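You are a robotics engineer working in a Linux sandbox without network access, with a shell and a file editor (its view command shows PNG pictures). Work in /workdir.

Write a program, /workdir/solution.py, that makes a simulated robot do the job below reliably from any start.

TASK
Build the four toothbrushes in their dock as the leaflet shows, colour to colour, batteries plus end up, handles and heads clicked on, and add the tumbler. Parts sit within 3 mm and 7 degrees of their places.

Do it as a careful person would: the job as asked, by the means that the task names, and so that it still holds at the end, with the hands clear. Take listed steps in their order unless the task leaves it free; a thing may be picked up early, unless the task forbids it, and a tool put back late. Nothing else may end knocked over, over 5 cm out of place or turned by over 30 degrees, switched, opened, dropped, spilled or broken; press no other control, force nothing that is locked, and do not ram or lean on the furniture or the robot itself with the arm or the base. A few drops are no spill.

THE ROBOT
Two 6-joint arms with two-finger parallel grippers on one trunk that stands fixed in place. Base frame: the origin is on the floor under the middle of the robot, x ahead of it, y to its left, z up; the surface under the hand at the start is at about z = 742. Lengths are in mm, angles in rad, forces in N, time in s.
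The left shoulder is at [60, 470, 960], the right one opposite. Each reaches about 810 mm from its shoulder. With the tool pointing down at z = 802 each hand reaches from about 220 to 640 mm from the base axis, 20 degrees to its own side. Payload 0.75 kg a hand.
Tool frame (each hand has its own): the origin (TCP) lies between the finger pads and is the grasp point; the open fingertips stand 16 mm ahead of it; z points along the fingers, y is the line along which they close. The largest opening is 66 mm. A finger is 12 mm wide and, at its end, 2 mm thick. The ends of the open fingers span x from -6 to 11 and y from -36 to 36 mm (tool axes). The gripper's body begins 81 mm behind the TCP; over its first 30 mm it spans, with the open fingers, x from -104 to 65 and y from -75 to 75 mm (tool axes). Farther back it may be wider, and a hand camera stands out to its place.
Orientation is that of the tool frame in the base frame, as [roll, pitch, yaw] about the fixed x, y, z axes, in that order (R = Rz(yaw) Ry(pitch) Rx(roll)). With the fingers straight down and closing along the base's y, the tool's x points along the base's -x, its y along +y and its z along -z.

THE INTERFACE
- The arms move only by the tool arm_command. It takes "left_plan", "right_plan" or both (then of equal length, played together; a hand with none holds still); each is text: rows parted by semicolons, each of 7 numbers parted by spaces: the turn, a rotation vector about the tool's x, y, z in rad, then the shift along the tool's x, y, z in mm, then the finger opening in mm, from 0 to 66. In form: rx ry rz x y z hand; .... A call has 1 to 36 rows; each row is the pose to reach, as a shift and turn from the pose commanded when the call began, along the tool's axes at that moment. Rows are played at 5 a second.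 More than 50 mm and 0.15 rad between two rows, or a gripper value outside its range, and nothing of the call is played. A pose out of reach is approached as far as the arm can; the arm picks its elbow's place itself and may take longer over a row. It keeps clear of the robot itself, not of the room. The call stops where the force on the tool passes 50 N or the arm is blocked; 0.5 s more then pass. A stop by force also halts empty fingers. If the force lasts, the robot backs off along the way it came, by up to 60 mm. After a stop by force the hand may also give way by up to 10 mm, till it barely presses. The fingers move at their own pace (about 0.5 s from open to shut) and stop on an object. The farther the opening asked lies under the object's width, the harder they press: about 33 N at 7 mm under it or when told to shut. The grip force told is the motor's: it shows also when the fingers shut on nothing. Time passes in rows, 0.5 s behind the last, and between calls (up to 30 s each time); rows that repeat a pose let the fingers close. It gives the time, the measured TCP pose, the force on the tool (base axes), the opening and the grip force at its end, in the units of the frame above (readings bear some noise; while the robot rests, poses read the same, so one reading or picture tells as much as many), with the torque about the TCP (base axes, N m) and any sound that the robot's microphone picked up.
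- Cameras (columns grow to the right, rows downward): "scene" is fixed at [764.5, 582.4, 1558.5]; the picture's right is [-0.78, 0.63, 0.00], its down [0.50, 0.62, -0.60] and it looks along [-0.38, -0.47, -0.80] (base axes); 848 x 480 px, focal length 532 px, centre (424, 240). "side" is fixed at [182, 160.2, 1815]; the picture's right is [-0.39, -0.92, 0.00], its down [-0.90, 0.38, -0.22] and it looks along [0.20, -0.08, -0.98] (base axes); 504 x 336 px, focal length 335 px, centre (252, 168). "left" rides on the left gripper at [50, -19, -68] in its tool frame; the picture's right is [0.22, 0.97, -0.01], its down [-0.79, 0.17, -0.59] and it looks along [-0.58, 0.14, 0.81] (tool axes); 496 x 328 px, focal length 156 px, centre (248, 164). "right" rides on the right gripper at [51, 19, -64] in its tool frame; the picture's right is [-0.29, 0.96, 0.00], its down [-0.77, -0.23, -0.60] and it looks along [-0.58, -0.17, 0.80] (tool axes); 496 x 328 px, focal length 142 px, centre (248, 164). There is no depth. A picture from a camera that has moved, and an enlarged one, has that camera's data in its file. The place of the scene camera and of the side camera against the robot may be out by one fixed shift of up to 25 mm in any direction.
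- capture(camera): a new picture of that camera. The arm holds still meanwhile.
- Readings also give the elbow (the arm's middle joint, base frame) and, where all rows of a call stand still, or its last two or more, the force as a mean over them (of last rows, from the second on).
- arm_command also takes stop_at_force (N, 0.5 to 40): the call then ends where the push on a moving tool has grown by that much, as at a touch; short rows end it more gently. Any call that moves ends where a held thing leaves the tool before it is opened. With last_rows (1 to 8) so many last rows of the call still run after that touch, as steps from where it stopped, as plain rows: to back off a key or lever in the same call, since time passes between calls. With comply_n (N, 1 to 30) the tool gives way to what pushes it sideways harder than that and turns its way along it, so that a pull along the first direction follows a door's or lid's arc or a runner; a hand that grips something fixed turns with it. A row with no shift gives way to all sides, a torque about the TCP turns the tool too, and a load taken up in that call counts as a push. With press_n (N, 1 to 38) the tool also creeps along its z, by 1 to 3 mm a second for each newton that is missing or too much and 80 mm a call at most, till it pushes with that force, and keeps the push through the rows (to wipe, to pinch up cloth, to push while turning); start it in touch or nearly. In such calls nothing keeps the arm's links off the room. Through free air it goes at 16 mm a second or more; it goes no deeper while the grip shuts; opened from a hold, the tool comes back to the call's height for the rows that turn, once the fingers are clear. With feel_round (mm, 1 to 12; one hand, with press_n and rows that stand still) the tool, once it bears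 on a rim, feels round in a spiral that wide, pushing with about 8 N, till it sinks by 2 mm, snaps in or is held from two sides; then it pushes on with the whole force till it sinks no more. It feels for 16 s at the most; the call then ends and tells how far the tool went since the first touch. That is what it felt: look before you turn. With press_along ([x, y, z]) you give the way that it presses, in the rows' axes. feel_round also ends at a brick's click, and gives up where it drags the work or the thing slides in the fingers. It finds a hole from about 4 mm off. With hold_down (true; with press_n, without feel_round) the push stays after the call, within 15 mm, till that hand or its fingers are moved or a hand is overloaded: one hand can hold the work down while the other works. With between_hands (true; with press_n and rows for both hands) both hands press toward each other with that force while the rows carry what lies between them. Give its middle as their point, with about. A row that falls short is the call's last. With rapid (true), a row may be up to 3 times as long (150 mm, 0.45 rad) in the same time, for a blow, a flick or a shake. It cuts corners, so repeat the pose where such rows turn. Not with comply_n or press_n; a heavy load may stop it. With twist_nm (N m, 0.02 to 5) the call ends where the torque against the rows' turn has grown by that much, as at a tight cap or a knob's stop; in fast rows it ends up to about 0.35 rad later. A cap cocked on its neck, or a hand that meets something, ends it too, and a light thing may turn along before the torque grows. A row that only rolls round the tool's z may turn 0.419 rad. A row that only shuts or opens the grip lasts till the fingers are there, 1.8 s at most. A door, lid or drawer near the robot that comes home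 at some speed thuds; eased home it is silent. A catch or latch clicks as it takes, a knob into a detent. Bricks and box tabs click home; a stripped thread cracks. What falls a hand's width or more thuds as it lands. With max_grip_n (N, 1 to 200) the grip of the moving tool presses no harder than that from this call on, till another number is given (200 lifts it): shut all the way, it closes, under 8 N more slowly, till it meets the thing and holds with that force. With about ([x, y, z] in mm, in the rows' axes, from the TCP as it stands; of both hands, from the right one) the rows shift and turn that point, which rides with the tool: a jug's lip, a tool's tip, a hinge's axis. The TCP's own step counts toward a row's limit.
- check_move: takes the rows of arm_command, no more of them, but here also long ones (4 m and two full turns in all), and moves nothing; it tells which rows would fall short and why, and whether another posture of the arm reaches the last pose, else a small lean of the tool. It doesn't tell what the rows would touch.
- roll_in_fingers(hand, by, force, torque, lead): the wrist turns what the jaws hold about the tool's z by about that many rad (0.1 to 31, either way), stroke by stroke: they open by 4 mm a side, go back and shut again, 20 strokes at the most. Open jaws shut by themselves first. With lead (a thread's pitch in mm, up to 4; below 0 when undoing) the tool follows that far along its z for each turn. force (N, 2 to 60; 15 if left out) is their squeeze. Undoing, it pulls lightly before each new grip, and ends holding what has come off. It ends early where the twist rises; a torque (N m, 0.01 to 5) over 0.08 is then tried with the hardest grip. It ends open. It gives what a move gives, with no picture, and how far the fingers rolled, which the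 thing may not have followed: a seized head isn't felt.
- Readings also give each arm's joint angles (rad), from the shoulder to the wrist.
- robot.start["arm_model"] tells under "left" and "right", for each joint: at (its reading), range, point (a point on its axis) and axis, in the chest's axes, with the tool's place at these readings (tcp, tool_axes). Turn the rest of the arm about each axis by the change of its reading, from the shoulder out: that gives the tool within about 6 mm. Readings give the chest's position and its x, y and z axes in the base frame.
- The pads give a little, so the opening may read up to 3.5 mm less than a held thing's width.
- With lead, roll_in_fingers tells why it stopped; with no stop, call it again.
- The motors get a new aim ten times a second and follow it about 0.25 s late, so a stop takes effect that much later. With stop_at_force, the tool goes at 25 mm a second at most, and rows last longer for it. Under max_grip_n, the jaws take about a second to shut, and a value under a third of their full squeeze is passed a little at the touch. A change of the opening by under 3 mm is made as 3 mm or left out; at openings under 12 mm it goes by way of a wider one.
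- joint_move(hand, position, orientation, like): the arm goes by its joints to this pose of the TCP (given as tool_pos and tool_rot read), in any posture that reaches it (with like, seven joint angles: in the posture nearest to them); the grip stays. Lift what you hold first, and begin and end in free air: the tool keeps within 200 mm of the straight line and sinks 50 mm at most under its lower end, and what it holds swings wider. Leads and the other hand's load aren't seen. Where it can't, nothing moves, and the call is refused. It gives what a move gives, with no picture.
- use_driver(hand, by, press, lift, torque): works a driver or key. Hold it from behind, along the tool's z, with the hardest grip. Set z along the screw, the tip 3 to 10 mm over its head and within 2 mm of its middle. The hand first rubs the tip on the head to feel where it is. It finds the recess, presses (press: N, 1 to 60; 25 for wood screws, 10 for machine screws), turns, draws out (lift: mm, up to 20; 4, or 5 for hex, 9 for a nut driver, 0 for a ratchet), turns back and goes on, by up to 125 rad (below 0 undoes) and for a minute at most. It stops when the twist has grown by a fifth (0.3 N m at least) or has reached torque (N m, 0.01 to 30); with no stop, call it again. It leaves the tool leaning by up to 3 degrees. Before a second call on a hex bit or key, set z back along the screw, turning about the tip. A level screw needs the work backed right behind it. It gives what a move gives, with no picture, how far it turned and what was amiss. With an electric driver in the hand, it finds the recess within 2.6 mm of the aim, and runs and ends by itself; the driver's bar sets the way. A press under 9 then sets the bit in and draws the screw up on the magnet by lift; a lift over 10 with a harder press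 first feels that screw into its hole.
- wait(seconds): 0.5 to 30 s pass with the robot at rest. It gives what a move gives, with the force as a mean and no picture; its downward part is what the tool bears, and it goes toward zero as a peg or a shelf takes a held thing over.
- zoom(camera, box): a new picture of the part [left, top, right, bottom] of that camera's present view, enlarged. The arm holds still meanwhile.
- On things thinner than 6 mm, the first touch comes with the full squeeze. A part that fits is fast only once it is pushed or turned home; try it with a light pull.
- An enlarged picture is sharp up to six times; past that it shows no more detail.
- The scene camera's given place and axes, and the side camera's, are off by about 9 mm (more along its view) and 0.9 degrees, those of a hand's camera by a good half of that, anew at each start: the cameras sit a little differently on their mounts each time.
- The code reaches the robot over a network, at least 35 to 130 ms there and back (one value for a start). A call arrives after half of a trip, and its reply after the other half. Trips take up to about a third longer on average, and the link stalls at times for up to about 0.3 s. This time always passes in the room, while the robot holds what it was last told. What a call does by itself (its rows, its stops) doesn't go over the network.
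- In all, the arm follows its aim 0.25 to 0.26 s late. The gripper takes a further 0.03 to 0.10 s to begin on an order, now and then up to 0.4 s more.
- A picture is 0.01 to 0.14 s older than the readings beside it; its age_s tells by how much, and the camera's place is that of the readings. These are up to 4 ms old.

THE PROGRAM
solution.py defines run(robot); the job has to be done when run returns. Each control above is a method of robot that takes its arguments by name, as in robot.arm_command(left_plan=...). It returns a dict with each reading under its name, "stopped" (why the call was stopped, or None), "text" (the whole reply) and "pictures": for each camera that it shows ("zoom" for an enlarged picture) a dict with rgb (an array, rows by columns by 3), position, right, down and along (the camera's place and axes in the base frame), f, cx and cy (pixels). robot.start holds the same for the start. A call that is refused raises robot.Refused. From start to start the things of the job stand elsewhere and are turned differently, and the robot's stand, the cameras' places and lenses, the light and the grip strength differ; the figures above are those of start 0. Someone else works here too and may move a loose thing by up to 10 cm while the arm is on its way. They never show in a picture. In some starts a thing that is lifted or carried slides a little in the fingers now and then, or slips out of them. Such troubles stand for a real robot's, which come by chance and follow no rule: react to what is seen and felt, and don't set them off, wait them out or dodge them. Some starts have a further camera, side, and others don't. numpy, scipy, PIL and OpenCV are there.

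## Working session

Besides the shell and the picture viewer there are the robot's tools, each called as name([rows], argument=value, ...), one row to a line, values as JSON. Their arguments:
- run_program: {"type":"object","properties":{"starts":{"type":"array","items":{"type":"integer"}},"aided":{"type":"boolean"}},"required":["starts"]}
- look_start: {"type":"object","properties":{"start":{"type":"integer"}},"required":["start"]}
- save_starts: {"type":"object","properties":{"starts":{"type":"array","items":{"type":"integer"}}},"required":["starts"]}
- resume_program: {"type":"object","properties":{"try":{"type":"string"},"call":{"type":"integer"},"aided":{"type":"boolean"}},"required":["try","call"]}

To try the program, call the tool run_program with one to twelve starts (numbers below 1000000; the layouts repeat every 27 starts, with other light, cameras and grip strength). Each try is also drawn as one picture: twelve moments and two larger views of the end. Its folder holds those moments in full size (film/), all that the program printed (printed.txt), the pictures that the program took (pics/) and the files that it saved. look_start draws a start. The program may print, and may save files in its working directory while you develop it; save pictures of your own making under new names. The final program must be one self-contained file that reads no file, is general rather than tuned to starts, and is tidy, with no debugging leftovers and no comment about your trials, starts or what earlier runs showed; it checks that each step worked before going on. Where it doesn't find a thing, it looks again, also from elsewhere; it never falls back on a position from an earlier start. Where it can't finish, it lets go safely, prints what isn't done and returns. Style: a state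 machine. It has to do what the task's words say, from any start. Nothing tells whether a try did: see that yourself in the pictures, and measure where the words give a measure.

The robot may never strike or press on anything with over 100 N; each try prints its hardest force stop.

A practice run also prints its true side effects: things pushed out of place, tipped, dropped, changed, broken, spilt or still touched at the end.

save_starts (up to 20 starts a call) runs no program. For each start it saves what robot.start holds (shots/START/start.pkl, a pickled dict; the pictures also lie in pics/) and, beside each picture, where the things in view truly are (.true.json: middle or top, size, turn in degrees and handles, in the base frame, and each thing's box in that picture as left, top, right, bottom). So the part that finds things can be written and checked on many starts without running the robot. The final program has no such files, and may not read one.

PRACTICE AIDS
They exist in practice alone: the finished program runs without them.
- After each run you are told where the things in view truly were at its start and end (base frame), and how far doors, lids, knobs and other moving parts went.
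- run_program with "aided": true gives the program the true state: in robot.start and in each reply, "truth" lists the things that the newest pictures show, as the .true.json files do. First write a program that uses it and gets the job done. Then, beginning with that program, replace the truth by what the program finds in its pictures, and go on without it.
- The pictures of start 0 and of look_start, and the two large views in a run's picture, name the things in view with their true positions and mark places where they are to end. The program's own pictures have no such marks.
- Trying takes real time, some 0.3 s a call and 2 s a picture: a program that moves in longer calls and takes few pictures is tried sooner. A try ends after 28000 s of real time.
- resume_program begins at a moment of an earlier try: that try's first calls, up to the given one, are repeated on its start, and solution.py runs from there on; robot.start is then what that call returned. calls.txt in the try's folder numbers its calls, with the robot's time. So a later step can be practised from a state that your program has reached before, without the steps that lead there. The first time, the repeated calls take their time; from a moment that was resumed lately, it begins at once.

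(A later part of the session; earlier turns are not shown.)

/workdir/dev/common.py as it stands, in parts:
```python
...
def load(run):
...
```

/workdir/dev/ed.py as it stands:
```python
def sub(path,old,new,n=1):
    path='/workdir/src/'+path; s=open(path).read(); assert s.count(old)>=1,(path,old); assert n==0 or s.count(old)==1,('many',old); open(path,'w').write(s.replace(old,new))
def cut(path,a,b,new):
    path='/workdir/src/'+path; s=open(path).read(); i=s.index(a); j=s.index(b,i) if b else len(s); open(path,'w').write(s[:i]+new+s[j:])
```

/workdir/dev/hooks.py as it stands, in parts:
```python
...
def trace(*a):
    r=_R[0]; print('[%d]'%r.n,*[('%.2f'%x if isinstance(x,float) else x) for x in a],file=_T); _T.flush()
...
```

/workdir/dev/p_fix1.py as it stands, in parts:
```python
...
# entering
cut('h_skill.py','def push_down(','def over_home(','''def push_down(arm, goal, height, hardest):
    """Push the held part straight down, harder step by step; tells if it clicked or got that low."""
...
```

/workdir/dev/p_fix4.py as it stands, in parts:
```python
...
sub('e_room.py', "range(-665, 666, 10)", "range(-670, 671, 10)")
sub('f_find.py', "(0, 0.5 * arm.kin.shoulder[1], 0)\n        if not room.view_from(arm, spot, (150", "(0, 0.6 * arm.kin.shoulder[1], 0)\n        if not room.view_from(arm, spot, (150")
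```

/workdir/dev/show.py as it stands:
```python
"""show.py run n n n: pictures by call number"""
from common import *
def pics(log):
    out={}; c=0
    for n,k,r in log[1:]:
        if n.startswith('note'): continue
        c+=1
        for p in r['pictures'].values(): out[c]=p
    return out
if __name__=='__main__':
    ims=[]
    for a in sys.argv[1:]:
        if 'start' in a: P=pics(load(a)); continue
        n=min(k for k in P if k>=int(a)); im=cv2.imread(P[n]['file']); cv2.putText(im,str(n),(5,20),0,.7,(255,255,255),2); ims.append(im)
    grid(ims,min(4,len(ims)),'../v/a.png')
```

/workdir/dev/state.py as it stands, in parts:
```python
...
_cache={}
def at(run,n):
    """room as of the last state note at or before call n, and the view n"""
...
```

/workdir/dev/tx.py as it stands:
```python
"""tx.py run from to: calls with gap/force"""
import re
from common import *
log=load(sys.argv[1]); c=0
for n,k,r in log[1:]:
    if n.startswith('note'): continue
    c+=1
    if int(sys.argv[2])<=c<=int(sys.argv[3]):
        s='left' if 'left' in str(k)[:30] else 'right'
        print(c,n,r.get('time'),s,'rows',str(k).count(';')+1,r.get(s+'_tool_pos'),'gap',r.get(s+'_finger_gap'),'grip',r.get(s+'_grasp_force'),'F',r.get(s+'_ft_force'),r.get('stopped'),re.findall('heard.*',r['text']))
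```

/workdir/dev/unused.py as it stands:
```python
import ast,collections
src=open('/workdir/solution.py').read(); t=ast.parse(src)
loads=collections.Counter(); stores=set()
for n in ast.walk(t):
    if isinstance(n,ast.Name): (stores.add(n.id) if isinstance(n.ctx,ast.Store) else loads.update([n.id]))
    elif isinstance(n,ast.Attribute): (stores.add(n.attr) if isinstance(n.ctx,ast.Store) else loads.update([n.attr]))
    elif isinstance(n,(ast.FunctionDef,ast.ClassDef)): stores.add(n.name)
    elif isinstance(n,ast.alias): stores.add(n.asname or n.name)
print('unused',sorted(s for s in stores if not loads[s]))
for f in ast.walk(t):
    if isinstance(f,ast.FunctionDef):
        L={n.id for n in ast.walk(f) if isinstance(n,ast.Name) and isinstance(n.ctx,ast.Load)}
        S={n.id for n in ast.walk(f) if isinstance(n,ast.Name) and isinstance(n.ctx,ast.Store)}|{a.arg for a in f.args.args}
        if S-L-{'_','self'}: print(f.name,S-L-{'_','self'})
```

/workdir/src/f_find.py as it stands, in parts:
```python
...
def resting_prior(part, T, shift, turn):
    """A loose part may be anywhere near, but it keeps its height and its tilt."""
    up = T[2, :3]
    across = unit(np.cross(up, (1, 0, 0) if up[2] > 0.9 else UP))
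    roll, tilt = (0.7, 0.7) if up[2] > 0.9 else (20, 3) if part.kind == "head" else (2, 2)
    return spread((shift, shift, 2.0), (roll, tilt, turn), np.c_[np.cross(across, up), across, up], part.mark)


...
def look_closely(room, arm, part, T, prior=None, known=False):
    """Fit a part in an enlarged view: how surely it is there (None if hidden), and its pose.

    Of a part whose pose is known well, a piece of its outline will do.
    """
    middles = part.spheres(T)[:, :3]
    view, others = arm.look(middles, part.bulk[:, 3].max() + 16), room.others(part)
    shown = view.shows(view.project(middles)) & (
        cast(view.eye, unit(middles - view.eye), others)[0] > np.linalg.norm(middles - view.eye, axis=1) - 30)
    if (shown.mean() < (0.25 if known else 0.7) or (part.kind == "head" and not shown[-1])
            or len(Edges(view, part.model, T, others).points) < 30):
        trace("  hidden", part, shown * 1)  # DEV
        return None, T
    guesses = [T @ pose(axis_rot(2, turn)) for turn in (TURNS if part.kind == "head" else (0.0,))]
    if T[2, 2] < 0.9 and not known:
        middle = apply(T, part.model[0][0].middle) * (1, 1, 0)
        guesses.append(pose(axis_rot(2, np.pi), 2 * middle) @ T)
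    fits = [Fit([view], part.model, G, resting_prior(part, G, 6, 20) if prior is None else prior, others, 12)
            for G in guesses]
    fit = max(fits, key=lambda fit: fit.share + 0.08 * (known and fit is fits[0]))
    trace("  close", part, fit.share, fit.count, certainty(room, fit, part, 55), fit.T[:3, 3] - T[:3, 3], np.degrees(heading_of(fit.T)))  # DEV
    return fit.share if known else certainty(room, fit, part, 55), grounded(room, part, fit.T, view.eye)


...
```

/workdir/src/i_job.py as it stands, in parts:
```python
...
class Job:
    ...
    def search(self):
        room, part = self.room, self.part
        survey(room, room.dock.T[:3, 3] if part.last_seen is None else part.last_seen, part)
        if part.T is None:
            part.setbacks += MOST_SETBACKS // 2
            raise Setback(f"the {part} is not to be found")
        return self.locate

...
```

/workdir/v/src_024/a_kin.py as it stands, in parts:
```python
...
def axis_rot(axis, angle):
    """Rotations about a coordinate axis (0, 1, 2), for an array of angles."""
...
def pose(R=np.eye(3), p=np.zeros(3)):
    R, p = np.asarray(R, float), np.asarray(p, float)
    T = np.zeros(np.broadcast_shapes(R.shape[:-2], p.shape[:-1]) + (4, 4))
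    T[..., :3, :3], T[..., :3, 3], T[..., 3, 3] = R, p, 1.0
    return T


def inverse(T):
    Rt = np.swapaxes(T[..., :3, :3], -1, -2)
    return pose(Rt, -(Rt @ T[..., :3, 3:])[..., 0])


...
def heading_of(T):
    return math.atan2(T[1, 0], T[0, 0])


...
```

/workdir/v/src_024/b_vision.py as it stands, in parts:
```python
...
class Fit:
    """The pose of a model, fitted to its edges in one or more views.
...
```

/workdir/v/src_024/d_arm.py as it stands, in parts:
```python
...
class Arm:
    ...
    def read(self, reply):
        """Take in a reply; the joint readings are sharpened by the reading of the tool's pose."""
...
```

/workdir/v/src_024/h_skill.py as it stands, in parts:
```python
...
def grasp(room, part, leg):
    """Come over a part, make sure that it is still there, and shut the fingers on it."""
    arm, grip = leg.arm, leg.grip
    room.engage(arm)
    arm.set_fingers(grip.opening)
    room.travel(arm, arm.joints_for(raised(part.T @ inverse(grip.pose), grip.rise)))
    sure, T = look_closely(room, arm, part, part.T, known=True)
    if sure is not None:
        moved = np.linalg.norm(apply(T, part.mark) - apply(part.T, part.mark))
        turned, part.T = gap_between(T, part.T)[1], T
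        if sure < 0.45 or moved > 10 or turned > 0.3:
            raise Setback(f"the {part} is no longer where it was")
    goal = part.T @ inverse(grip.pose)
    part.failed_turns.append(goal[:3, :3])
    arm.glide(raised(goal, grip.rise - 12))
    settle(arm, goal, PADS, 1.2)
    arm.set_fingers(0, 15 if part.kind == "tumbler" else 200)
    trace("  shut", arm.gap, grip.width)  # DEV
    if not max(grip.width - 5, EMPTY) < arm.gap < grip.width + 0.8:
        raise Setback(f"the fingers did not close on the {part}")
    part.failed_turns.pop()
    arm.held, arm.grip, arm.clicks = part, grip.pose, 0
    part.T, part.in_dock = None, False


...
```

```bash
cd /workdir/dev && cat > p_fix5.py <<'EOF'
from ed import *
sub('f_find.py', """    fits = [Fit([view], part.model, G, resting_prior(part, G, 6, 20) if prior is None else prior, others, 12)
            for G in guesses]
    fit = max(fits, key=lambda fit: fit.share + 0.08 * (known and fit is fits[0]))
""", """    fits = [Fit([view], part.model, G, resting_prior(part, G, 6, 20) if prior is None else prior, others, far)
            for G, far in [(T, 3)] + [(G, 12) for G in guesses]]
    fit = max(fits, key=lambda fit: fit.share + 0.08 * (known and fit in fits[:2]))
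""")
EOF
python p_fix5.py; cat > an87.py <<'EOF'
import glob,re,collections,numpy as np
rows=[]
for f in sorted(glob.glob('../runs/01[7-9]*/trace.txt')+glob.glob('../runs/02*/trace.txt')):
    L=open(f).read().split('\n')
    for i,l in enumerate(L):
        if re.search(r'\] plan ',l) and i+5<len(L):
            m=re.search(r'^(\[\d+\])   close (.*?) (\d\.\d\d) (\d+) (\d\.\d\d) \[(.*)\]',L[i+1])
            if m: rows.append((f.split('/')[2],m[1],m[2],float(m[3]),int(m[4]),float(m[5]),np.array(m[6].split(),float),L[i+2][5:30],L[i+3][5:30],L[i+4][5:75]))
            else: rows.append((f.split('/')[2],L[i+1][:60]))
print(len(rows),collections.Counter(re.sub(r'\[.*?\]','',r[1]) for r in rows if len(r)==2))
rows=[r for r in rows if len(r)>2]
print(np.percentile([np.linalg.norm(r[6]) for r in rows if r[3]>.6],[50,90,99]))
for r in rows:
    if r[3]>=.45 and (np.linalg.norm(r[6])>3.5 or r[3]<.75): print(*r)
EOF
python an87.py | cut -c1-220
```

```text
906 Counter()
[0.75415416 1.54734242 2.90999696]
017_start13 [759] tumbler 0.74 103 0.74 [-1.45 -1.14  0.18]    settle 0 [-0.51  0.25     shut 52.60 53.79    inhand 0.80 78 0.80 [ 1.39 -0.85 -0.7  -0.   -0.58  0.01] 78 gap 52
017_start34 [680] tumbler 0.74 94 0.74 [-0.66  0.74  0.29]    settle 0 [-0.11  0.05     shut 51.60 52.60    inhand 0.87 88 0.87 [-1.24 -2.91 -0.55 -0.54  0.51 -0.01] 88 gap 51
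017_start38 [1184] tumbler 0.57 59 0.57 [ 0.06  4.19 -0.4 ] ]   settle 3 [-0.75 -0.19 ]   shut 54.40 55.88 ]   inhand 0.99 97 0.99 [ 1.53 -2.37  0.53  0.56  0.05  0.04] 97 gap 5
018_start38 [650] tumbler 0.6 63 0.6 [-1.49  2.62 -0.54]    settle 0 [ 0.71 -0.46     shut 54.20 55.87    inhand 0.88 65 0.88 [ 0.4   0.6  -2.36  1.16 -0.34  0.08] 65 gap 54
018_start60 [738] tumbler 0.78 103 0.78 [ 0.65 -4.55  0.78]    settle 1 [ 0.66  0.08     shut 54.50 56.22    inhand 0.83 74 0.83 [-0.72  2.3  -3.58 -0.64 -0.01 -0.01] 74 gap 54
018_start62 [684] tumbler 0.74 83 0.74 [-0.07 -0.13 -0.21]    settle 0 [-0.18 -0.23     shut 48.80 50.85    inhand 0.80 70 0.80 [ 1.69  1.73  3.09  1.07  0.2  -0.01] 70 gap 48
019_start63 [376] battery 0.8 71 0.8 [-0.36  0.71 -3.52]    settle 0 [-0.49 -0.2      shut 12.10 13.33    inhand 0.84 75 0.84 [-0.27 -0.44  0.76 -0.46 -2.41 -0.03] 75 gap 12
019_start63 [410] battery 0.7 93 0.06 [-0.01 -0.04  0.47]    settle 0 [-0.1  -0.57     shut 12.10 13.33  INJECT drop battery
019_start63 [501] battery 0.73 76 0.73 [ 0.26 -0.26 -1.71]    settle 0 [0.86 0.09 0.    shut 12.10 13.33    inhand 0.93 75 0.93 [ 0.56 -0.36  0.54 -0.33 -0.56 -0.03] 75 gap 12
019_start65 [319] battery 0.87 101 0.87 [ 0.97 -0.21 -3.36]    settle 3 [ 0.28  0.97     shut 13.50 14.75    inhand 0.93 78 0.93 [-0.41 -0.68 -0.4  -0.84  0.57 -0.02] 78 gap 13
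019_start65 [397] battery 0.95 126 0.95 [ 0.4  -1.91 -3.13]    settle 1 [0.28 0.57 1.    shut 13.50 14.75    inhand 0.96 92 0.96 [ 2.69 -0.3   0.5  -0.32 -1.5  -0.03] 92 gap 13
019_start66 [372] battery 0.95 97 0.95 [ 1.28  0.63 -4.67]    settle 0 [ 0.15 -0.34     shut 13.70 14.94  SETBACK the left arm stopped: stopped in row 5 (left hand): the held 
019_start66 [942] orange head 0.99 149 0.99 [-1.22 -1.86 -2.72]  SETBACK the orange head   STATE recover orange hea  STATE choose orange head
019_start67 [406] battery 0.72 99 0.72 [ 0.26 -0.57  0.07]    settle 0 [ 0.44  0.66     shut 12.80 14.21    inhand 0.98 80 0.98 [-0.36 -1.01  0.42 -0.13  0.13 -0.  ] 80 gap 12
019_start67 [436] battery 0.7 92 0.0 [-0.39 -0.02  0.44]    settle 2 [ 0.57 -0.37     shut 12.80 14.21    inhand 0.91 68 0.91 [-0.36  0.06  0.17 -0.29 -0.32 -0.  ] 68 gap 12
019_start81 [799] tumbler 0.73 93 0.73 [-2.17 -1.76  0.43]    settle 4 [0.42 1.03 0.    shut 52.40 53.77    inhand 0.81 75 0.81 [ 1.6   1.58  0.8   0.16 -0.74 -0.01] 75 gap 52
021_start14 [177] purple barrel 0.71 92 0.71 [0.28 0.34 0.26]    settle 2 [ 1.08 -0.11     shut 25.80 26.74    inhand 0.84 92 0.84 [-1.4   0.72  0.6   0.34  1.11  0.  ] 92 gap 25
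024_start14 [164] purple barrel 0.72 94 0.72 [0.74 0.61 0.29]    settle 2 [ 0.44 -0.18     shut 25.50 26.72    inhand 0.90 100 0.90 [-0.93  0.77  0.    0.38  0.86 -0.  ] 100 gap 
024_start14 [789] tumbler 0.69 97 0.69 [0.56 0.3  0.14]    settle 0 [ 0.23  0.88     shut 53.20 54.53    inhand 0.81 76 0.81 [ 0.03 -2.19 -0.64 -0.17 -0.02  0.01] 76 gap 53
024_start18 [715] tumbler 0.62 87 0.62 [-1.29 -1.53  0.39]    settle 0 [0.15 0.77 0.    shut 48.00 49.13    inhand 0.85 73 0.85 [ 1.33  3.06 -1.46  0.99 -0.57  0.03] 73 gap 48
024_start23 [558] purple head 0.78 83 0.7 [ 5.11 -7.88 -0.9 ]    settle 0 [ 0.13 -0.42     shut 0.00 14.30  SETBACK the fingers did not close on the purple head
024_start23 [778] tumbler 0.69 73 0.69 [ 0.52 -0.26 -0.16]    settle 0 [-0.27  0.62     shut 49.70 50.60    inhand 0.97 69 0.97 [-0.15 -2.57  0.19 -0.47 -0.42  0.01] 69 gap 49
024_start25 [711] tumbler 0.7 80 0.7 [-0.58 -1.28  0.54]    settle 2 [-0.35  0.54     shut 52.90 54.52    inhand 0.78 70 0.78 [ 1.72  3.88 -0.33  0.74  0.18  0.02] 70 gap 52
```

```bash
cd /workdir/dev && python - <<'EOF'
from ed import *
sub('h_skill.py',"moved > 10 or turned","moved > 6 or turned")
EOF
cd .. && python dev/build.py final && python dev/arity.py | grep -v "eye\|top"; python dev/unused.py; awk 'length>110' solution.py; python dev/build.py
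```

```text
checked
unused ['GREEN', 'PURPLE', '_', '__init__', '__str__']
```

run_program(starts=[14,23,22,56,58,35,54,20], aided=true)

```text
start 14: the program ran to its end; ended at 1308 s after 912 calls; force stops 0; side effects: none; picture: runs/025_start14/film.png
truly, at the start (base frame, mm): toothbrush dock middle [348.0, 173.0, 754.0], turned -79.0 degrees; orange battery barrel middle [184.0, 615.0, 759.0], turned -153.0 degrees; battery middle [388.0, 659.0, 762.0], turned -108.0 degrees; green battery barrel middle [571.0, 230.0, 759.0], turned -96.0 degrees; battery middle [282.0, 126.0, 762.0], turned -177.0 degrees; purple battery barrel middle [318.0, 560.0, 759.0], turned -32.0 degrees; battery middle [234.0, 199.0, 762.0], turned -139.0 degrees; blue battery barrel middle [492.0, 191.0, 759.0], turned -61.0 degrees; battery middle [369.0, 364.0, 762.0], turned 178.0 degrees; rinsing tumbler middle [444.0, 244.0, 775.0], turned -77.0 degrees; orange motor handle middle [489.0, -27.0, 748.0], turned -100.0 degrees; orange brush head middle [267.0, -100.0, 785.0], turned -66.0 degrees; green motor handle middle [454.0, -252.0, 748.0], turned 164.0 degrees; green brush head middle [263.0, -70.0, 785.0], turned -61.0 degrees; purple motor handle middle [385.0, -57.0, 748.0], turned -3.0 degrees; purple brush head middle [249.0, 8.0, 785.0], turned -40.0 degrees
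truly, at the end (base frame, mm): toothbrush dock middle [348.0, 173.0, 754.0], turned -79.0 degrees; orange battery barrel middle [326.0, 285.0, 776.0], turned 90.0 degrees; battery middle [326.0, 285.0, 787.0], turned -163.0 degrees; green battery barrel middle [337.0, 232.0, 776.0], turned -157.0 degrees; battery middle [357.0, 126.0, 787.0], turned -127.0 degrees; purple battery barrel middle [347.0, 179.0, 776.0], turned 101.0 degrees; battery middle [347.0, 180.0, 787.0], turned -40.0 degrees; blue battery barrel middle [358.0, 126.0, 776.0], turned 131.0 degrees; battery middle [337.0, 233.0, 787.0], turned 129.0 degrees; rinsing tumbler middle [370.0, 64.0, 792.0], turned 40.0 degrees; orange motor handle middle [326.0, 285.0, 840.0], turned 83.0 degrees; orange brush head middle [325.0, 284.0, 909.0], turned -80.0 degrees; green motor handle middle [337.0, 232.0, 840.0], turned -114.0 degrees; green brush head middle [335.0, 232.0, 909.0], turned -81.0 degrees; purple motor handle middle [347.0, 179.0, 840.0], turned -165.0 degrees; purple brush head middle [346.0, 179.0, 909.0], turned -81.0 degrees
Setback: the left arm stopped: stopped in row 9 (left hand): the held thing left the tool; the commanded pose is now the measured one
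Setback: the tumbler is no longer where it was
Setback: the tumbler is not seen where it was
All four toothbrushes and the tumbler are in the dock.

start 23: the program ran to its end; ended at 1093 s after 763 calls; force stops 0; side effects: none; picture: runs/025_start23/film.png
truly, at the start (base frame, mm): toothbrush dock middle [399.0, 80.0, 766.0], turned -93.0 degrees; orange battery barrel middle [236.0, 187.0, 771.0], turned 89.0 degrees; battery middle [522.0, 199.0, 774.0], turned 155.0 degrees; green battery barrel middle [345.0, 393.0, 771.0], turned -175.0 degrees; battery middle [233.0, 122.0, 774.0], turned -137.0 degrees; purple battery barrel middle [547.0, 448.0, 771.0], turned 93.0 degrees; battery middle [409.0, 316.0, 774.0], turned -85.0 degrees; blue battery barrel middle [554.0, 508.0, 771.0], turned 38.0 degrees; battery middle [288.0, 199.0, 774.0], turned -177.0 degrees; rinsing tumbler middle [538.0, 108.0, 786.0], turned 136.0 degrees; orange motor handle middle [347.0, -366.0, 761.0], turned -52.0 degrees; orange brush head middle [212.0, -219.0, 797.0], turned -102.0 degrees; green motor handle middle [464.0, -332.0, 761.0], turned 95.0 degrees; green brush head middle [240.0, -311.0, 797.0], turned -106.0 degrees; purple motor handle middle [466.0, -194.0, 761.0], turned -152.0 degrees; purple brush head middle [237.0, -260.0, 797.0], turned -79.0 degrees
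truly, at the end (base frame, mm): toothbrush dock middle [398.0, 81.0, 766.0], turned -93.0 degrees; orange battery barrel middle [404.0, 186.0, 786.0], turned -156.0 degrees; battery middle [397.0, 36.0, 797.0], turned 151.0 degrees; green battery barrel middle [401.0, 137.0, 786.0], turned -122.0 degrees; purple battery barrel middle [399.0, 87.0, 786.0], turned 34.0 degrees; battery middle [404.0, 186.0, 797.0], turned -120.0 degrees; blue battery barrel middle [397.0, 36.0, 786.0], turned -77.0 degrees; rinsing tumbler middle [393.0, -23.0, 801.0], turned -124.0 degrees; orange motor handle middle [404.0, 186.0, 846.0], turned -33.0 degrees; orange brush head middle [402.0, 186.0, 910.0], turned -94.0 degrees; green motor handle middle [401.0, 137.0, 846.0], turned -150.0 degrees; purple motor handle middle [399.0, 87.0, 846.0], turned -84.0 degrees; purple brush head middle [397.0, 87.0, 910.0], turned -92.0 degrees; blue motor handle middle [397.0, 36.0, 846.0], turned 173.0 degrees; blue brush head middle [395.0, 36.0, 910.0], turned -94.0 degrees; battery block middle [487.0, 378.0, 759.0], turned -92.0 degrees
All four toothbrushes and the tumbler are in the dock.

start 22: the program ran to its end; ended at 1259 s after 879 calls; force stops 0; side effects: none; picture: runs/025_start22/film.png
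truly, at the start (base frame, mm): toothbrush dock middle [438.0, 25.0, 754.0], turned -20.0 degrees; orange battery barrel middle [569.0, 186.0, 759.0], turned -177.0 degrees; battery middle [376.0, 200.0, 761.0], turned -49.0 degrees; green battery barrel middle [567.0, 399.0, 759.0], turned 106.0 degrees; battery middle [322.0, 330.0, 761.0], turned -148.0 degrees; purple battery barrel middle [292.0, 161.0, 759.0], turned -51.0 degrees; battery middle [279.0, 316.0, 761.0], turned 71.0 degrees; blue battery barrel middle [272.0, 414.0, 759.0], turned -148.0 degrees; battery middle [413.0, -132.0, 761.0], turned 2.0 degrees; rinsing tumbler middle [493.0, 126.0, 773.0], turned 136.0 degrees; orange motor handle middle [482.0, -496.0, 749.0], turned 132.0 degrees; orange brush head middle [302.0, -283.0, 783.0], turned -91.0 degrees; green motor handle middle [415.0, -311.0, 749.0], turned 100.0 degrees; green brush head middle [320.0, -236.0, 783.0], turned -123.0 degrees; purple motor handle middle [654.0, -347.0, 749.0], turned -110.0 degrees; purple brush head middle [319.0, -135.0, 783.0], turned -90.0 degrees
truly, at the end (base frame, mm): toothbrush dock middle [438.0, 25.0, 754.0], turned -20.0 degrees; orange battery barrel middle [342.0, 59.0, 773.0], turned 167.0 degrees; green battery barrel middle [388.0, 43.0, 773.0], turned 45.0 degrees; battery middle [388.0, 43.0, 784.0], turned -64.0 degrees; purple battery barrel middle [434.0, 27.0, 773.0], turned 34.0 degrees; battery middle [342.0, 60.0, 784.0], turned -47.0 degrees; blue battery barrel middle [478.0, 11.0, 773.0], turned -79.0 degrees; rinsing tumbler middle [532.0, -9.0, 788.0], turned 15.0 degrees; orange motor handle middle [342.0, 59.0, 831.0], turned -167.0 degrees; orange brush head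 middle [341.0, 58.0, 892.0], turned -23.0 degrees; green motor handle middle [388.0, 43.0, 831.0], turned -143.0 degrees; green brush head middle [387.0, 41.0, 892.0], turned -20.0 degrees; purple motor handle middle [434.0, 27.0, 831.0], turned -149.0 degrees; purple brush head middle [433.0, 25.0, 892.0], turned -20.0 degrees; blue motor handle middle [478.0, 11.0, 831.0], turned -90.0 degrees; blue brush head middle [478.0, 9.0, 892.0], turned -20.0 degrees
Setback: the orange head sticks to its peg
Setback: the orange head sticks to its peg
Setback: the orange head sticks to its peg
Setback: the orange head sticks to its peg
All four toothbrushes and the tumbler are in the dock.

start 56: the program ran to its end; ended at 1128 s after 727 calls; force stops 0; side effects: none; picture: runs/025_start56/film.png
truly, at the start (base frame, mm): toothbrush dock middle [402.0, 121.0, 755.0], turned -170.0 degrees; orange battery barrel middle [226.0, 470.0, 759.0], turned -132.0 degrees; battery middle [202.0, 571.0, 762.0], turned 111.0 degrees; green battery barrel middle [565.0, 477.0, 759.0], turned 7.0 degrees; battery middle [548.0, 214.0, 762.0], turned 160.0 degrees; purple battery barrel middle [401.0, 263.0, 759.0], turned 73.0 degrees; battery middle [283.0, 296.0, 762.0], turned 58.0 degrees; blue battery barrel middle [448.0, 200.0, 759.0], turned 47.0 degrees; battery middle [257.0, 180.0, 762.0], turned -126.0 degrees; rinsing tumbler middle [287.0, 346.0, 774.0], turned -162.0 degrees; orange motor handle middle [453.0, -129.0, 750.0], turned 16.0 degrees; orange brush head middle [314.0, -191.0, 784.0], turned -92.0 degrees; green motor handle middle [535.0, 5.0, 750.0], turned -3.0 degrees; green brush head middle [317.0, -89.0, 784.0], turned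 -92.0 degrees; purple motor handle middle [479.0, 261.0, 750.0], turned 128.0 degrees; purple brush head middle [315.0, -140.0, 784.0], turned -92.0 degrees
truly, at the end (base frame, mm): toothbrush dock middle [401.0, 122.0, 755.0], turned -170.0 degrees; orange battery barrel middle [502.0, 140.0, 774.0], turned -88.0 degrees; battery middle [501.0, 140.0, 784.0], turned -125.0 degrees; green battery barrel middle [454.0, 131.0, 774.0], turned 96.0 degrees; battery middle [359.0, 114.0, 784.0], turned 165.0 degrees; purple battery barrel middle [407.0, 122.0, 774.0], turned 110.0 degrees; battery middle [454.0, 131.0, 784.0], turned -31.0 degrees; blue battery barrel middle [359.0, 114.0, 774.0], turned 70.0 degrees; battery middle [407.0, 122.0, 784.0], turned -72.0 degrees; rinsing tumbler middle [303.0, 105.0, 788.0], turned 29.0 degrees; orange motor handle middle [502.0, 140.0, 831.0], turned -85.0 degrees; orange brush head middle [502.0, 141.0, 892.0], turned -169.0 degrees; green motor handle middle [454.0, 131.0, 831.0], turned 97.0 degrees; green brush head middle [453.0, 133.0, 892.0], turned -171.0 degrees; purple motor handle middle [407.0, 122.0, 831.0], turned 59.0 degrees; purple brush head middle [407.0, 124.0, 892.0], turned -169.0 degrees
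Setback: the tumbler is no longer where it was
Setback: the tumbler is not seen where it was
All four toothbrushes and the tumbler are in the dock.

start 58: the program ran to its end; ended at 996 s after 735 calls; force stops 0; side effects: none; picture: runs/025_start58/film.png
truly, at the start (base frame, mm): toothbrush dock middle [359.0, -80.0, 761.0], turned -100.0 degrees; orange battery barrel middle [448.0, 338.0, 766.0], turned -82.0 degrees; battery middle [363.0, 281.0, 770.0], turned -9.0 degrees; green battery barrel middle [467.0, -106.0, 766.0], turned -118.0 degrees; battery middle [445.0, 279.0, 770.0], turned 168.0 degrees; purple battery barrel middle [555.0, 121.0, 766.0], turned -79.0 degrees; battery middle [524.0, -67.0, 770.0], turned 21.0 degrees; blue battery barrel middle [596.0, 311.0, 766.0], turned 102.0 degrees; battery middle [356.0, 246.0, 770.0], turned 174.0 degrees; rinsing tumbler middle [440.0, -209.0, 783.0], turned 89.0 degrees; orange motor handle middle [494.0, -322.0, 755.0], turned 1.0 degrees; orange brush head middle [231.0, -319.0, 794.0], turned -95.0 degrees; green motor handle middle [406.0, -445.0, 755.0], turned -136.0 degrees; green brush head middle [262.0, -410.0, 794.0], turned -45.0 degrees; purple motor handle middle [457.0, -1.0, 755.0], turned 28.0 degrees; purple brush head middle [236.0, -360.0, 794.0], turned -88.0 degrees
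truly, at the end (base frame, mm): toothbrush dock middle [359.0, -80.0, 761.0], turned -100.0 degrees; orange battery barrel middle [380.0, 36.0, 784.0], turned -91.0 degrees; battery middle [370.0, -19.0, 795.0], turned -100.0 degrees; green battery barrel middle [370.0, -19.0, 784.0], turned -83.0 degrees; battery middle [381.0, 36.0, 795.0], turned 107.0 degrees; purple battery barrel middle [360.0, -75.0, 784.0], turned -116.0 degrees; battery middle [350.0, -129.0, 795.0], turned -14.0 degrees; blue battery barrel middle [350.0, -129.0, 784.0], turned 144.0 degrees; rinsing tumbler middle [339.0, -193.0, 800.0], turned 69.0 degrees; orange motor handle middle [380.0, 36.0, 850.0], turned -178.0 degrees; orange brush head middle [378.0, 36.0, 921.0], turned -100.0 degrees; green motor handle middle [370.0, -19.0, 850.0], turned 174.0 degrees; green brush head middle [368.0, -19.0, 921.0], turned -100.0 degrees; purple motor handle middle [360.0, -75.0, 850.0], turned 143.0 degrees; purple brush head middle [358.0, -74.0, 921.0], turned -100.0 degrees; blue motor handle middle [350.0, -128.0, 850.0], turned 145.0 degrees
All four toothbrushes and the tumbler are in the dock.

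start 35: the program ran to its end; ended at 1015 s after 696 calls; force stops 0; side effects: none; picture: runs/025_start35/film.png
truly, at the start (base frame, mm): toothbrush dock middle [302.0, 23.0, 766.0], turned -95.0 degrees; orange battery barrel middle [223.0, 282.0, 771.0], turned 174.0 degrees; battery middle [261.0, 476.0, 774.0], turned -3.0 degrees; green battery barrel middle [510.0, 254.0, 771.0], turned 92.0 degrees; battery middle [406.0, 160.0, 774.0], turned 21.0 degrees; purple battery barrel middle [392.0, 510.0, 771.0], turned 73.0 degrees; battery middle [480.0, 127.0, 774.0], turned -158.0 degrees; blue battery barrel middle [459.0, 171.0, 771.0], turned 68.0 degrees; battery middle [335.0, 261.0, 774.0], turned -146.0 degrees; rinsing tumbler middle [555.0, -33.0, 786.0], turned -174.0 degrees; orange motor handle middle [429.0, 35.0, 761.0], turned 53.0 degrees; orange brush head middle [238.0, -276.0, 796.0], turned -110.0 degrees; green motor handle middle [466.0, -99.0, 761.0], turned -128.0 degrees; green brush head middle [262.0, -227.0, 796.0], turned -66.0 degrees; purple motor handle middle [361.0, -309.0, 761.0], turned 59.0 degrees; purple brush head middle [228.0, -329.0, 796.0], turned -121.0 degrees
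truly, at the end (base frame, mm): toothbrush dock middle [302.0, 24.0, 766.0], turned -95.0 degrees; orange battery barrel middle [312.0, 130.0, 786.0], turned -104.0 degrees; green battery barrel middle [307.0, 79.0, 786.0], turned 54.0 degrees; battery middle [298.0, -22.0, 797.0], turned 17.0 degrees; purple battery barrel middle [303.0, 30.0, 786.0], turned 33.0 degrees; battery middle [304.0, 30.0, 797.0], turned -174.0 degrees; blue battery barrel middle [298.0, -21.0, 786.0], turned 31.0 degrees; rinsing tumbler middle [292.0, -80.0, 801.0], turned -63.0 degrees; orange motor handle middle [312.0, 130.0, 846.0], turned 74.0 degrees; orange brush head middle [311.0, 131.0, 911.0], turned -94.0 degrees; green motor handle middle [307.0, 79.0, 846.0], turned -157.0 degrees; green brush head middle [306.0, 80.0, 911.0], turned -94.0 degrees; purple motor handle middle [303.0, 30.0, 846.0], turned -83.0 degrees; purple brush head middle [301.0, 30.0, 911.0], turned -95.0 degrees; blue motor handle middle [298.0, -21.0, 846.0], turned -25.0 degrees; blue brush head middle [296.0, -21.0, 911.0], turned -96.0 degrees
All four toothbrushes and the tumbler are in the dock.

start 54: the program ran to its end; ended at 1044 s after 737 calls; force stops 0; side effects: none; picture: runs/025_start54/film.png
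truly, at the start (base frame, mm): toothbrush dock middle [366.0, -22.0, 759.0], turned -81.0 degrees; orange battery barrel middle [258.0, 176.0, 764.0], turned 24.0 degrees; battery middle [618.0, 312.0, 768.0], turned -140.0 degrees; green battery barrel middle [312.0, 230.0, 764.0], turned -35.0 degrees; battery middle [366.0, 389.0, 768.0], turned 170.0 degrees; purple battery barrel middle [237.0, 447.0, 764.0], turned 21.0 degrees; battery middle [479.0, 9.0, 768.0], turned -65.0 degrees; blue battery barrel middle [570.0, 445.0, 764.0], turned 138.0 degrees; battery middle [398.0, 266.0, 768.0], turned 128.0 degrees; rinsing tumbler middle [474.0, 110.0, 780.0], turned 51.0 degrees; orange motor handle middle [484.0, -225.0, 754.0], turned -170.0 degrees; orange brush head middle [331.0, -275.0, 791.0], turned -109.0 degrees; green motor handle middle [560.0, -149.0, 754.0], turned -104.0 degrees; green brush head middle [330.0, -244.0, 791.0], turned -104.0 degrees; purple motor handle middle [555.0, -351.0, 754.0], turned 158.0 degrees; purple brush head middle [317.0, -355.0, 791.0], turned -110.0 degrees
truly, at the end (base frame, mm): toothbrush dock middle [366.0, -21.0, 759.0], turned -81.0 degrees; orange battery barrel middle [350.0, 90.0, 781.0], turned 108.0 degrees; battery middle [357.0, 36.0, 792.0], turned 175.0 degrees; green battery barrel middle [357.0, 37.0, 781.0], turned -67.0 degrees; purple battery barrel middle [365.0, -15.0, 781.0], turned 58.0 degrees; battery middle [374.0, -68.0, 792.0], turned -96.0 degrees; blue battery barrel middle [374.0, -67.0, 781.0], turned 128.0 degrees; battery middle [350.0, 91.0, 792.0], turned 91.0 degrees; rinsing tumbler middle [382.0, -129.0, 797.0], turned 97.0 degrees; orange motor handle middle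 [350.0, 90.0, 844.0], turned -160.0 degrees; orange brush head middle [348.0, 90.0, 912.0], turned -79.0 degrees; green motor handle middle [357.0, 37.0, 844.0], turned -168.0 degrees; green brush head middle [355.0, 37.0, 912.0], turned -80.0 degrees; purple motor handle middle [365.0, -15.0, 844.0], turned 178.0 degrees; purple brush head middle [364.0, -15.0, 912.0], turned -80.0 degrees; blue motor handle middle [374.0, -67.0, 844.0], turned -65.0 degrees
Setback: the orange barrel is no longer where it was
Setback: the orange barrel is not seen where it was
All four toothbrushes and the tumbler are in the dock.

start 20: the program ran to its end; ended at 981 s after 709 calls; force stops 0; side effects: none; picture: runs/025_start20/film.png
truly, at the start (base frame, mm): toothbrush dock middle [311.0, 51.0, 751.0], turned 85.0 degrees; orange battery barrel middle [250.0, 305.0, 756.0], turned 0.0 degrees; battery middle [536.0, 61.0, 760.0], turned -99.0 degrees; green battery barrel middle [459.0, 71.0, 756.0], turned -15.0 degrees; battery middle [495.0, 182.0, 760.0], turned -94.0 degrees; purple battery barrel middle [265.0, 511.0, 756.0], turned 33.0 degrees; battery middle [447.0, 163.0, 760.0], turned -113.0 degrees; blue battery barrel middle [553.0, 258.0, 756.0], turned -165.0 degrees; battery middle [322.0, 287.0, 760.0], turned -95.0 degrees; rinsing tumbler middle [586.0, -38.0, 773.0], turned 101.0 degrees; orange motor handle middle [432.0, -291.0, 745.0], turned 15.0 degrees; orange brush head middle [354.0, -246.0, 782.0], turned -120.0 degrees; green motor handle middle [517.0, -324.0, 745.0], turned 41.0 degrees; green brush head middle [349.0, -180.0, 782.0], turned -103.0 degrees; purple motor handle middle [445.0, -15.0, 745.0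], turned 84.0 degrees; purple brush head middle [328.0, -295.0, 782.0], turned -95.0 degrees
truly, at the end (base frame, mm): toothbrush dock middle [311.0, 51.0, 751.0], turned 85.0 degrees; orange battery barrel middle [301.0, -65.0, 773.0], turned 70.0 degrees; battery middle [307.0, -10.0, 785.0], turned -145.0 degrees; green battery barrel middle [307.0, -10.0, 773.0], turned -36.0 degrees; battery middle [311.0, 45.0, 785.0], turned -140.0 degrees; purple battery barrel middle [310.0, 45.0, 773.0], turned 175.0 degrees; battery middle [315.0, 99.0, 785.0], turned -145.0 degrees; blue battery barrel middle [315.0, 99.0, 773.0], turned 136.0 degrees; battery middle [302.0, -65.0, 785.0], turned -39.0 degrees; rinsing tumbler middle [321.0, 163.0, 790.0], turned 20.0 degrees; orange motor handle middle [301.0, -65.0, 838.0], turned -17.0 degrees; orange brush head middle [304.0, -65.0, 908.0], turned 86.0 degrees; green motor handle middle [307.0, -10.0, 838.0], turned -27.0 degrees; green brush head middle [309.0, -10.0, 909.0], turned 85.0 degrees; purple motor handle middle [310.0, 45.0, 838.0], turned -46.0 degrees; purple brush head middle [312.0, 45.0, 908.0], turned 83.0 degrees
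All four toothbrushes and the tumbler are in the dock.
```

```bash
cd /workdir && grep -H "platform" runs/025*/trace.txt | sed 's/runs.025_//; s/.trace.txt//; s/\. */ /g' | cut -c1-200; f=runs/025_start22/trace.txt; n=$(grep -n "SETBACK" $f | head -1 | cut -d: -f1); sed -n "$((n-8)),\$p" $f | grep "rack\|plan\|SETB\|shut\|close orange head" | cut -c1-170; cd dev; cat > an88.py <<'EOF'
from state import *
import state
for d in sorted(glob.glob('/workdir/runs/%s*'%sys.argv[1])):
    run=d.split('/')[-1]; room,_=at(run,300); log,arms,V=state._cache[run]
    D=[t for t in log[0][2].get('truth') if 'dock' in t['name']][0]
    Tt=pose(axis_rot(2,np.radians(D['yaw'])),[*D['centre'][:2],room.table]); P=Tt@inverse(room.dock.T)@room.platform
    print(run,room.platform[:3,3],P[:3,3],np.degrees(heading_of(P)).round(2))
EOF
python an88.py 025
```

```text
start14:[50] platform [ 0 2 1 2 1 1 2 1 1 1 2 2 1 1 1 0 1 3 1 3 1 1 30 54 26 4 10 10 2 5 46 84 48 7 2 1 0 0 1 0 1 2 2 ]
start14:[53] platform [ 1 1 1 1 1 1 1 2 2 1 1 2 1 2 2 2 2 2 2 2 3 2 26 57 39 18 22 23 18 10 6 5 4 3 3 5 4 3 2 2 4 3 1 ]
start14:[53] platform [array([ 182 , -282 ,  830 ]), array([182 , 282 , 830 ])]
start20:[45] platform [  0 1 1 1 1 1 0 0 1 2 1 2 1 1 1 2 1 0 1 1 1 1 0 1 0 1 6 133 154 20 1 2 1 2 1 4 3 1 0 2 3 4 4 ]
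start20:[48] platform [ 2 1 1 2 2 1 2 2 2 2 2 2 3 3 3 2 2 2 4 86 96 23 25 24 17 8 1 1 0 1 2 2 3 3 1 2 2 3 2 1 2 1 1 ]
start20:[48] platform [array([ 186 , -282 ,  830 ]), array([179 , 282 , 830 ])]
start22:[46] platform [ 1 1 0 1 1 2 1 1 1 0 1 2 1 1 0 1 1 1 1 0 2 1 1 1 1 2 0 1 2 1 0 1 0 1 54 89 38 5 3 1 1 0 0 ]
start22:[49] platform [ 1 1 1 2 2 0 2 1 0 1 1 2 2 1 1 2 1 2 2 1 2 2 1 1 2 2 1 1 27 63 38 7 9 9 6 1 1 1 0 1 0 1 1 ]
start22:[49] platform [array([ 194 , -282 ,  830 ]), array([188 , 282 , 830 ])]
start23:[45] platform [ 1 0 1 1 2 2 2 1 1 2 2 0 1 0 0 1 1 4 12 38 48 25 9 6 6 6 8 6 7 5 1 2 2 2 1 2 3 2 4 4 5 4 4 ]
start23:[48] platform [ 1 2 2 1 1 2 1 1 2 2 1 1 1 2 1 2 3 2 2 13 67 86 50 27 15 4 0 2 2 2 4 4 3 1 1 1 1 1 1 1 0 1 1 ]
start23:[48] platform [array([ 178 , -282 ,  830 ]), array([179 , 282 , 830 ])]
start35:[45] platform [  2 1 2 1 1 1 1 2 1 1 2 1 1 1 2 1 3 3 3 4 3 1 2 16 105 95 16 15 8 5 3 5 2 6 2 4 10 24 26 64 65 9 38 ]
start35:[48] platform [ 1 2 2 3 3 2 2 1 1 2 3 2 1 2 2 2 2 3 2 3 2 2 24 35 26 40 43 32 19 14 10 4 2 3 3 1 1 1 2 4 4 5 3 ]
start35:[48] platform [array([ 183 , -282 ,  830 ]), array([182 , 282 , 830 ])]
start54:[45] platform [ 2 2 1 0 2 1 1 2 2 2 1 0 51 98 47 1 2 1 2 2 2 3 2 1 1 1 2 1 1 1 2 1 2 2 1 0 1 1 1 1 2 3 3 ]
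start54:[48] platform [ 2 3 3 2 2 3 2 2 3 3 3 10 20 11 8 20 37 45 36 28 21 10 2 1 2 1 1 1 1 1 2 1 0 0 0 1 0 0 1 1 1 1 2 ]
start54:[48] platform [array([ 172 , -282 ,  830 ]), array([171 , 282 , 830 ])]
start56:[46] platform [ 1 1 0 1 0 1 0 0 0 0 1 0 1 0 0 7 41 38 13 18 20 17 14 14 13 12 9 7 5 4 4 4 4 3 2 1 2 5 5 4 2 1 0 ]
start56:[49] platform [ 1 1 1 1 1 1 1 2 1 1 1 0 1 1 2 1 2 2 3 3 1 4 32 35 13 23 27 20 16 13 8 5 2 5 6 1 2 2 2 2 3 3 0 ]
start56:[49] platform [array([ 175 , -282 ,  830 ]), array([182 , 282 , 830 ])]
start58:[45] platform [ 1 1 2 1 1 2 2 1 1 2 1 3 2 2 1 1 1 2 9 41 32 5 7 7 6 5 3 3 1 2 4 7 5 1 3 3 2 2 2 3 4 4 2 ]
start58:[48] platform [ 1 2 2 1 1 1 2 2 1 3 2 1 2 2 2 1 1 2 2 2 1 2 2 1 15 43 32 2 7 4 3 3 4 2 2 1 2 4 3 2 4 7 42 ]
start58:[48] platform [array([ 178 , -282 ,  830 ]), array([184 , 282 , 830 ])]
[697]   close orange head 0.98 174 0.98 [-1.55  0.07 -0.77] -90.63
[698] plan orange head end 0 side 1 grip (2, 52) lateral -0.00 cost 6.27 3.52 direct 6.27
[701]   close orange head 0.99 117 0.99 [ 0.42 -0.21 -0.33] -90.38
[704]   shut 8.80 8.94
[708]   rack 137 [38.17 36.77 36.98 36.76 36.99 37.15 37.51 39.68 36.85 32.29 23.51 14.94 42.78]
[711] SETBACK the orange head sticks to its peg
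[715]   close orange head 0.96 138 0.96 [-5.04  0.21 -0.02] -84.71
[716] plan orange head end 0 side 1 grip (2, 52) lateral 0.00 cost 6.25 3.49 direct 6.25
[719]   close orange head 0.99 113 0.99 [ 0.25 -0.96 -0.51] -84.46
[722]   shut 8.60 8.94
[726]   rack 132 [31.16 28.77 29.   29.4  30.14 30.58 30.91 30.43 29.82 24.46 18.95 13.08 28.82]
[729] SETBACK the orange head sticks to its peg
[733]   close orange head 0.99 160 0.99 [-3.75 -0.45  0.22] -81.11
[734] plan orange head end 0 side 1 grip (2, 52) lateral 0.00 cost 6.43 3.67 direct 6.43
[737]   close orange head 0.98 115 0.98 [ 0.26 -0.48 -0.07] -80.90
[740]   shut 8.60 8.94
[744]   rack 109 [32.57 32.74 32.71 33.01 34.05 34.65 34.46 36.42 31.45 29.7  24.94 19.92 34.74]
[747] SETBACK the orange head sticks to its peg
[751]   close orange head 0.97 152 0.97 [-4.05  0.23  0.33] -80.57
[752] plan orange head end 0 side 1 grip (2, 52) lateral 0.00 cost 6.77 4.02 direct 6.77
[755]   close orange head 0.99 115 0.99 [ 0.28 -1.09 -0.49] -80.57
[759]   shut 8.30 8.94
[763]   rack 153 [34.24 32.07 31.97 32.31 33.17 33.73 33.75 32.04 26.44 19.58 15.97 11.16 26.67]
[766] SETBACK the orange head sticks to its peg
[770]   close orange head 0.97 151 0.97 [-2.52 -0.74 -0.14] -79.17
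[771] plan orange head end 0 side 1 grip (2, 52) lateral -0.00 cost 7.04 4.29 direct 7.04
[774]   close orange head 0.97 111 0.97 [ 0.11  0.23 -0.16] -80.19
[778]   shut 8.60 8.94
[782]   rack 92 [0.]
[807]   close orange head 0.96 161 0.00 [ 0.15  0.92 -0.26] -24.73
[810]   close orange head 0.96 206 0.00 [ 0.52  1.07 -0.32] -23.01
[814] plan tumbler end up side 0 grip (0, 12) lateral 0.00 cost 7.84 0.55 direct inf
[820]   shut 47.10 48.70
[834] plan tumbler end 0 side 1 grip (0, 48) lateral 0.00 cost 2.75 0.78 direct 2.75
[841]   shut 47.60 48.70
[874]   close orange head 1.00 149 0.00 [ 0.29  0.72 -0.48] -22.67
025_start14 [182.   0. 830.] [178.43  -0.36 830.  ] 0.17
025_start20 [182.5   0.  830. ] [177.97   0.21 830.  ] -0.16
025_start22 [191.   0. 830.] [178.05   3.12 830.  ] -0.24
025_start23 [178.5   0.  830. ] [179.31  -2.45 830.  ] 0.47
025_start35 [182.5   0.  830. ] [178.31  -3.1  830.  ] 0.32
025_start54 [171.5   0.  830. ] [177.52  -3.67 830.  ] 0.65
025_start56 [178.5   0.  830. ] [178.75   3.73 830.  ] -0.06
025_start58 [181.   0. 830.] [178.06  -0.25 830.  ] 0.36
```

```bash
cd /workdir/dev && grep -c "sticks" ../runs/*/printed.txt | grep -v ":0"; python show.py 025_start22 697 705 708 726 770 779 782 783; python tx.py 025_start22 702 712 | cut -c1-130; python tx.py 025_start22 776 786 | cut -c1-130; cat > an89.py <<'EOF'
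from state import *
log=load(sys.argv[1]); c=0; last={}
for n,k,r in log[1:]:
    if n.startswith('note'): continue
    c+=1
    if int(sys.argv[2])<=c<=int(sys.argv[3]):
        for t in r.get('truth',[]):
            if any(w in t['name'] for w in sys.argv[4:]):
                s=(t['centre'],t['yaw'],t['tilt'],t.get('size'))
                if last.get(t['name'])!=s: print(c,t['name'],*s)
                last[t['name']]=s
EOF
python an89.py 025_start22 690 900 "orange brush" peg | head -70
```

```text
../runs/024_start22/printed.txt:2
../runs/025_start22/printed.txt:4
702 arm_command 1006.6 right rows 4 [300.1, -286.1, 845.1] gap 29.4 grip 0.1 F [0.1, 2.3, 2.6] None []
703 arm_command 1008.8 right rows 8 [301.0, -288.6, 800.9] gap 29.4 grip 0.1 F [-2.8, -3.4, 2.6] None []
704 arm_command 1010.0 right rows 2 [301.3, -288.6, 800.9] gap 8.8 grip 29.0 F [-2.5, -3.3, 2.9] None []
705 zoom None right rows 1 None gap None grip None F None None []
706 arm_command 1011.4 right rows 4 [301.6, -287.8, 804.5] gap 8.6 grip 29.4 F [-1.8, -3.3, 1.6] None []
707 arm_command 1013.8 right rows 9 [300.0, -286.5, 856.5] gap 8.6 grip 28.8 F [-0.6, -0.8, -4.6] None []
708 zoom None right rows 1 None gap None grip None F None None []
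709 arm_command 1016.9 right rows 12 [301.4, -289.3, 800.9] gap 8.6 grip 29.3 F [-0.3, 1.1, 4.5] None []
710 arm_command 1018.0 right rows 2 [301.2, -289.0, 799.9] gap 28.6 grip 0.0 F [0.7, 0.8, 2.1] None []
711 arm_command 1020.2 right rows 8 [300.8, -287.8, 855.6] gap 28.6 grip 0.0 F [0.3, 0.4, -4.3] None []
712 arm_command 1021.2 right rows 2 [300.8, -287.8, 855.6] gap 28.6 grip 0.0 F [0.2, -0.1, -4.1] None []
776 arm_command 1104.2 right rows 8 [288.5, -298.4, 799.6] gap 29.4 grip 0.1 F [-2.0, -3.2, 3.4] None []
777 arm_command 1105.2 right rows 2 [289.5, -298.0, 799.7] gap 29.4 grip 0.1 F [-0.9, -1.7, 1.9] None []
778 arm_command 1106.3 right rows 2 [290.0, -297.5, 800.0] gap 8.6 grip 29.7 F [-1.1, -4.6, 2.0] None []
779 zoom None right rows 1 None gap None grip None F None None []
780 arm_command 1107.8 right rows 4 [290.4, -294.0, 803.4] gap 8.6 grip 29.2 F [-2.0, -4.6, 1.7] None []
781 arm_command 1110.1 right rows 9 [292.1, -292.3, 856.0] gap 8.6 grip 28.8 F [0.6, -0.4, -4.4] None []
782 zoom None right rows 1 None gap None grip None F None None []
783 zoom None right rows 1 None gap None grip None F None None []
784 joint_move 1111.1 right rows 1 [292.1, -292.3, 856.0] gap 8.6 grip 30.0 F [0.0, -0.2, -5.2] None []
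785 arm_command 1114.5 right rows 14 [341.0, 44.3, 953.6] gap 8.6 grip 29.1 F [-1.9, -8.6, 0.8] None []
786 zoom None right rows 1 None gap None grip None F None None []
690 orange brush head [301.0, -283.0, 783.0] -91.0 0 [13.0, 16.0, 67.0]
704 orange brush head [301.0, -283.0, 784.0] -90.0 6 [13.0, 16.0, 67.0]
706 orange brush head [301.0, -283.0, 787.0] -90.0 7 [13.0, 16.0, 67.0]
707 orange brush head [300.0, -283.0, 840.0] -90.0 7 [13.0, 16.0, 67.0]
709 orange brush head [301.0, -284.0, 783.0] -90.0 6 [13.0, 16.0, 67.0]
710 orange brush head [299.0, -285.0, 783.0] -90.0 2 [13.0, 16.0, 67.0]
711 orange brush head [297.0, -286.0, 783.0] -86.0 0 [13.0, 16.0, 67.0]
722 orange brush head [297.0, -286.0, 783.0] -86.0 4 [13.0, 16.0, 67.0]
724 orange brush head [297.0, -285.0, 788.0] -86.0 6 [13.0, 16.0, 67.0]
725 orange brush head [297.0, -284.0, 840.0] -86.0 6 [13.0, 16.0, 67.0]
727 orange brush head [297.0, -286.0, 783.0] -86.0 5 [13.0, 16.0, 67.0]
728 orange brush head [293.0, -288.0, 783.0] -84.0 3 [13.0, 16.0, 67.0]
729 orange brush head [293.0, -287.0, 783.0] -82.0 0 [13.0, 16.0, 67.0]
740 orange brush head [294.0, -287.0, 783.0] -82.0 5 [13.0, 16.0, 67.0]
742 orange brush head [293.0, -286.0, 788.0] -82.0 8 [13.0, 16.0, 67.0]
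743 orange brush head [296.0, -284.0, 841.0] -82.0 8 [13.0, 16.0, 67.0]
745 orange brush head [295.0, -289.0, 783.0] -82.0 5 [13.0, 16.0, 67.0]
746 orange brush head [292.0, -291.0, 783.0] -82.0 3 [13.0, 16.0, 67.0]
747 orange brush head [291.0, -290.0, 783.0] -82.0 0 [13.0, 16.0, 67.0]
759 orange brush head [292.0, -290.0, 784.0] -83.0 5 [13.0, 16.0, 67.0]
761 orange brush head [292.0, -288.0, 787.0] -83.0 8 [13.0, 16.0, 67.0]
762 orange brush head [294.0, -284.0, 841.0] -83.0 7 [13.0, 16.0, 67.0]
764 orange brush head [292.0, -290.0, 784.0] -83.0 5 [13.0, 16.0, 67.0]
765 orange brush head [288.0, -291.0, 783.0] -82.0 2 [13.0, 16.0, 67.0]
766 orange brush head [289.0, -290.0, 783.0] -82.0 0 [13.0, 16.0, 67.0]
778 orange brush head [290.0, -290.0, 783.0] -83.0 5 [13.0, 16.0, 67.0]
780 orange brush head [290.0, -288.0, 787.0] -83.0 8 [13.0, 16.0, 67.0]
781 orange brush head [293.0, -287.0, 841.0] -84.0 8 [13.0, 16.0, 67.0]
785 orange brush head [340.0, 56.0, 950.0] -22.0 3 [13.0, 16.0, 67.0]
787 orange brush head [338.0, 58.0, 920.0] -23.0 3 [13.0, 16.0, 67.0]
790 orange brush head [340.0, 57.0, 911.0] -23.0 2 [13.0, 16.0, 67.0]
791 orange brush head [340.0, 58.0, 905.0] -23.0 2 [13.0, 16.0, 67.0]
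792 orange brush head [340.0, 59.0, 903.0] -23.0 3 [13.0, 16.0, 67.0]
793 orange brush head [340.0, 57.0, 898.0] -23.0 2 [13.0, 16.0, 67.0]
794 orange brush head [340.0, 58.0, 898.0] -22.0 2 [13.0, 16.0, 67.0]
795 orange brush head [339.0, 58.0, 899.0] -23.0 2 [13.0, 16.0, 67.0]
796 orange brush head [339.0, 58.0, 898.0] -23.0 2 [13.0, 16.0, 67.0]
797 orange brush head [340.0, 58.0, 898.0] -23.0 2 [13.0, 16.0, 67.0]
798 orange brush head [340.0, 58.0, 897.0] -23.0 2 [13.0, 16.0, 67.0]
799 orange brush head [340.0, 58.0, 896.0] -23.0 2 [13.0, 16.0, 67.0]
800 orange brush head [339.0, 58.0, 893.0] -23.0 2 [13.0, 16.0, 67.0]
801 orange brush head [340.0, 58.0, 892.0] -23.0 2 [13.0, 16.0, 67.0]
802 orange brush head [341.0, 58.0, 892.0] -23.0 1 [13.0, 16.0, 67.0]
```

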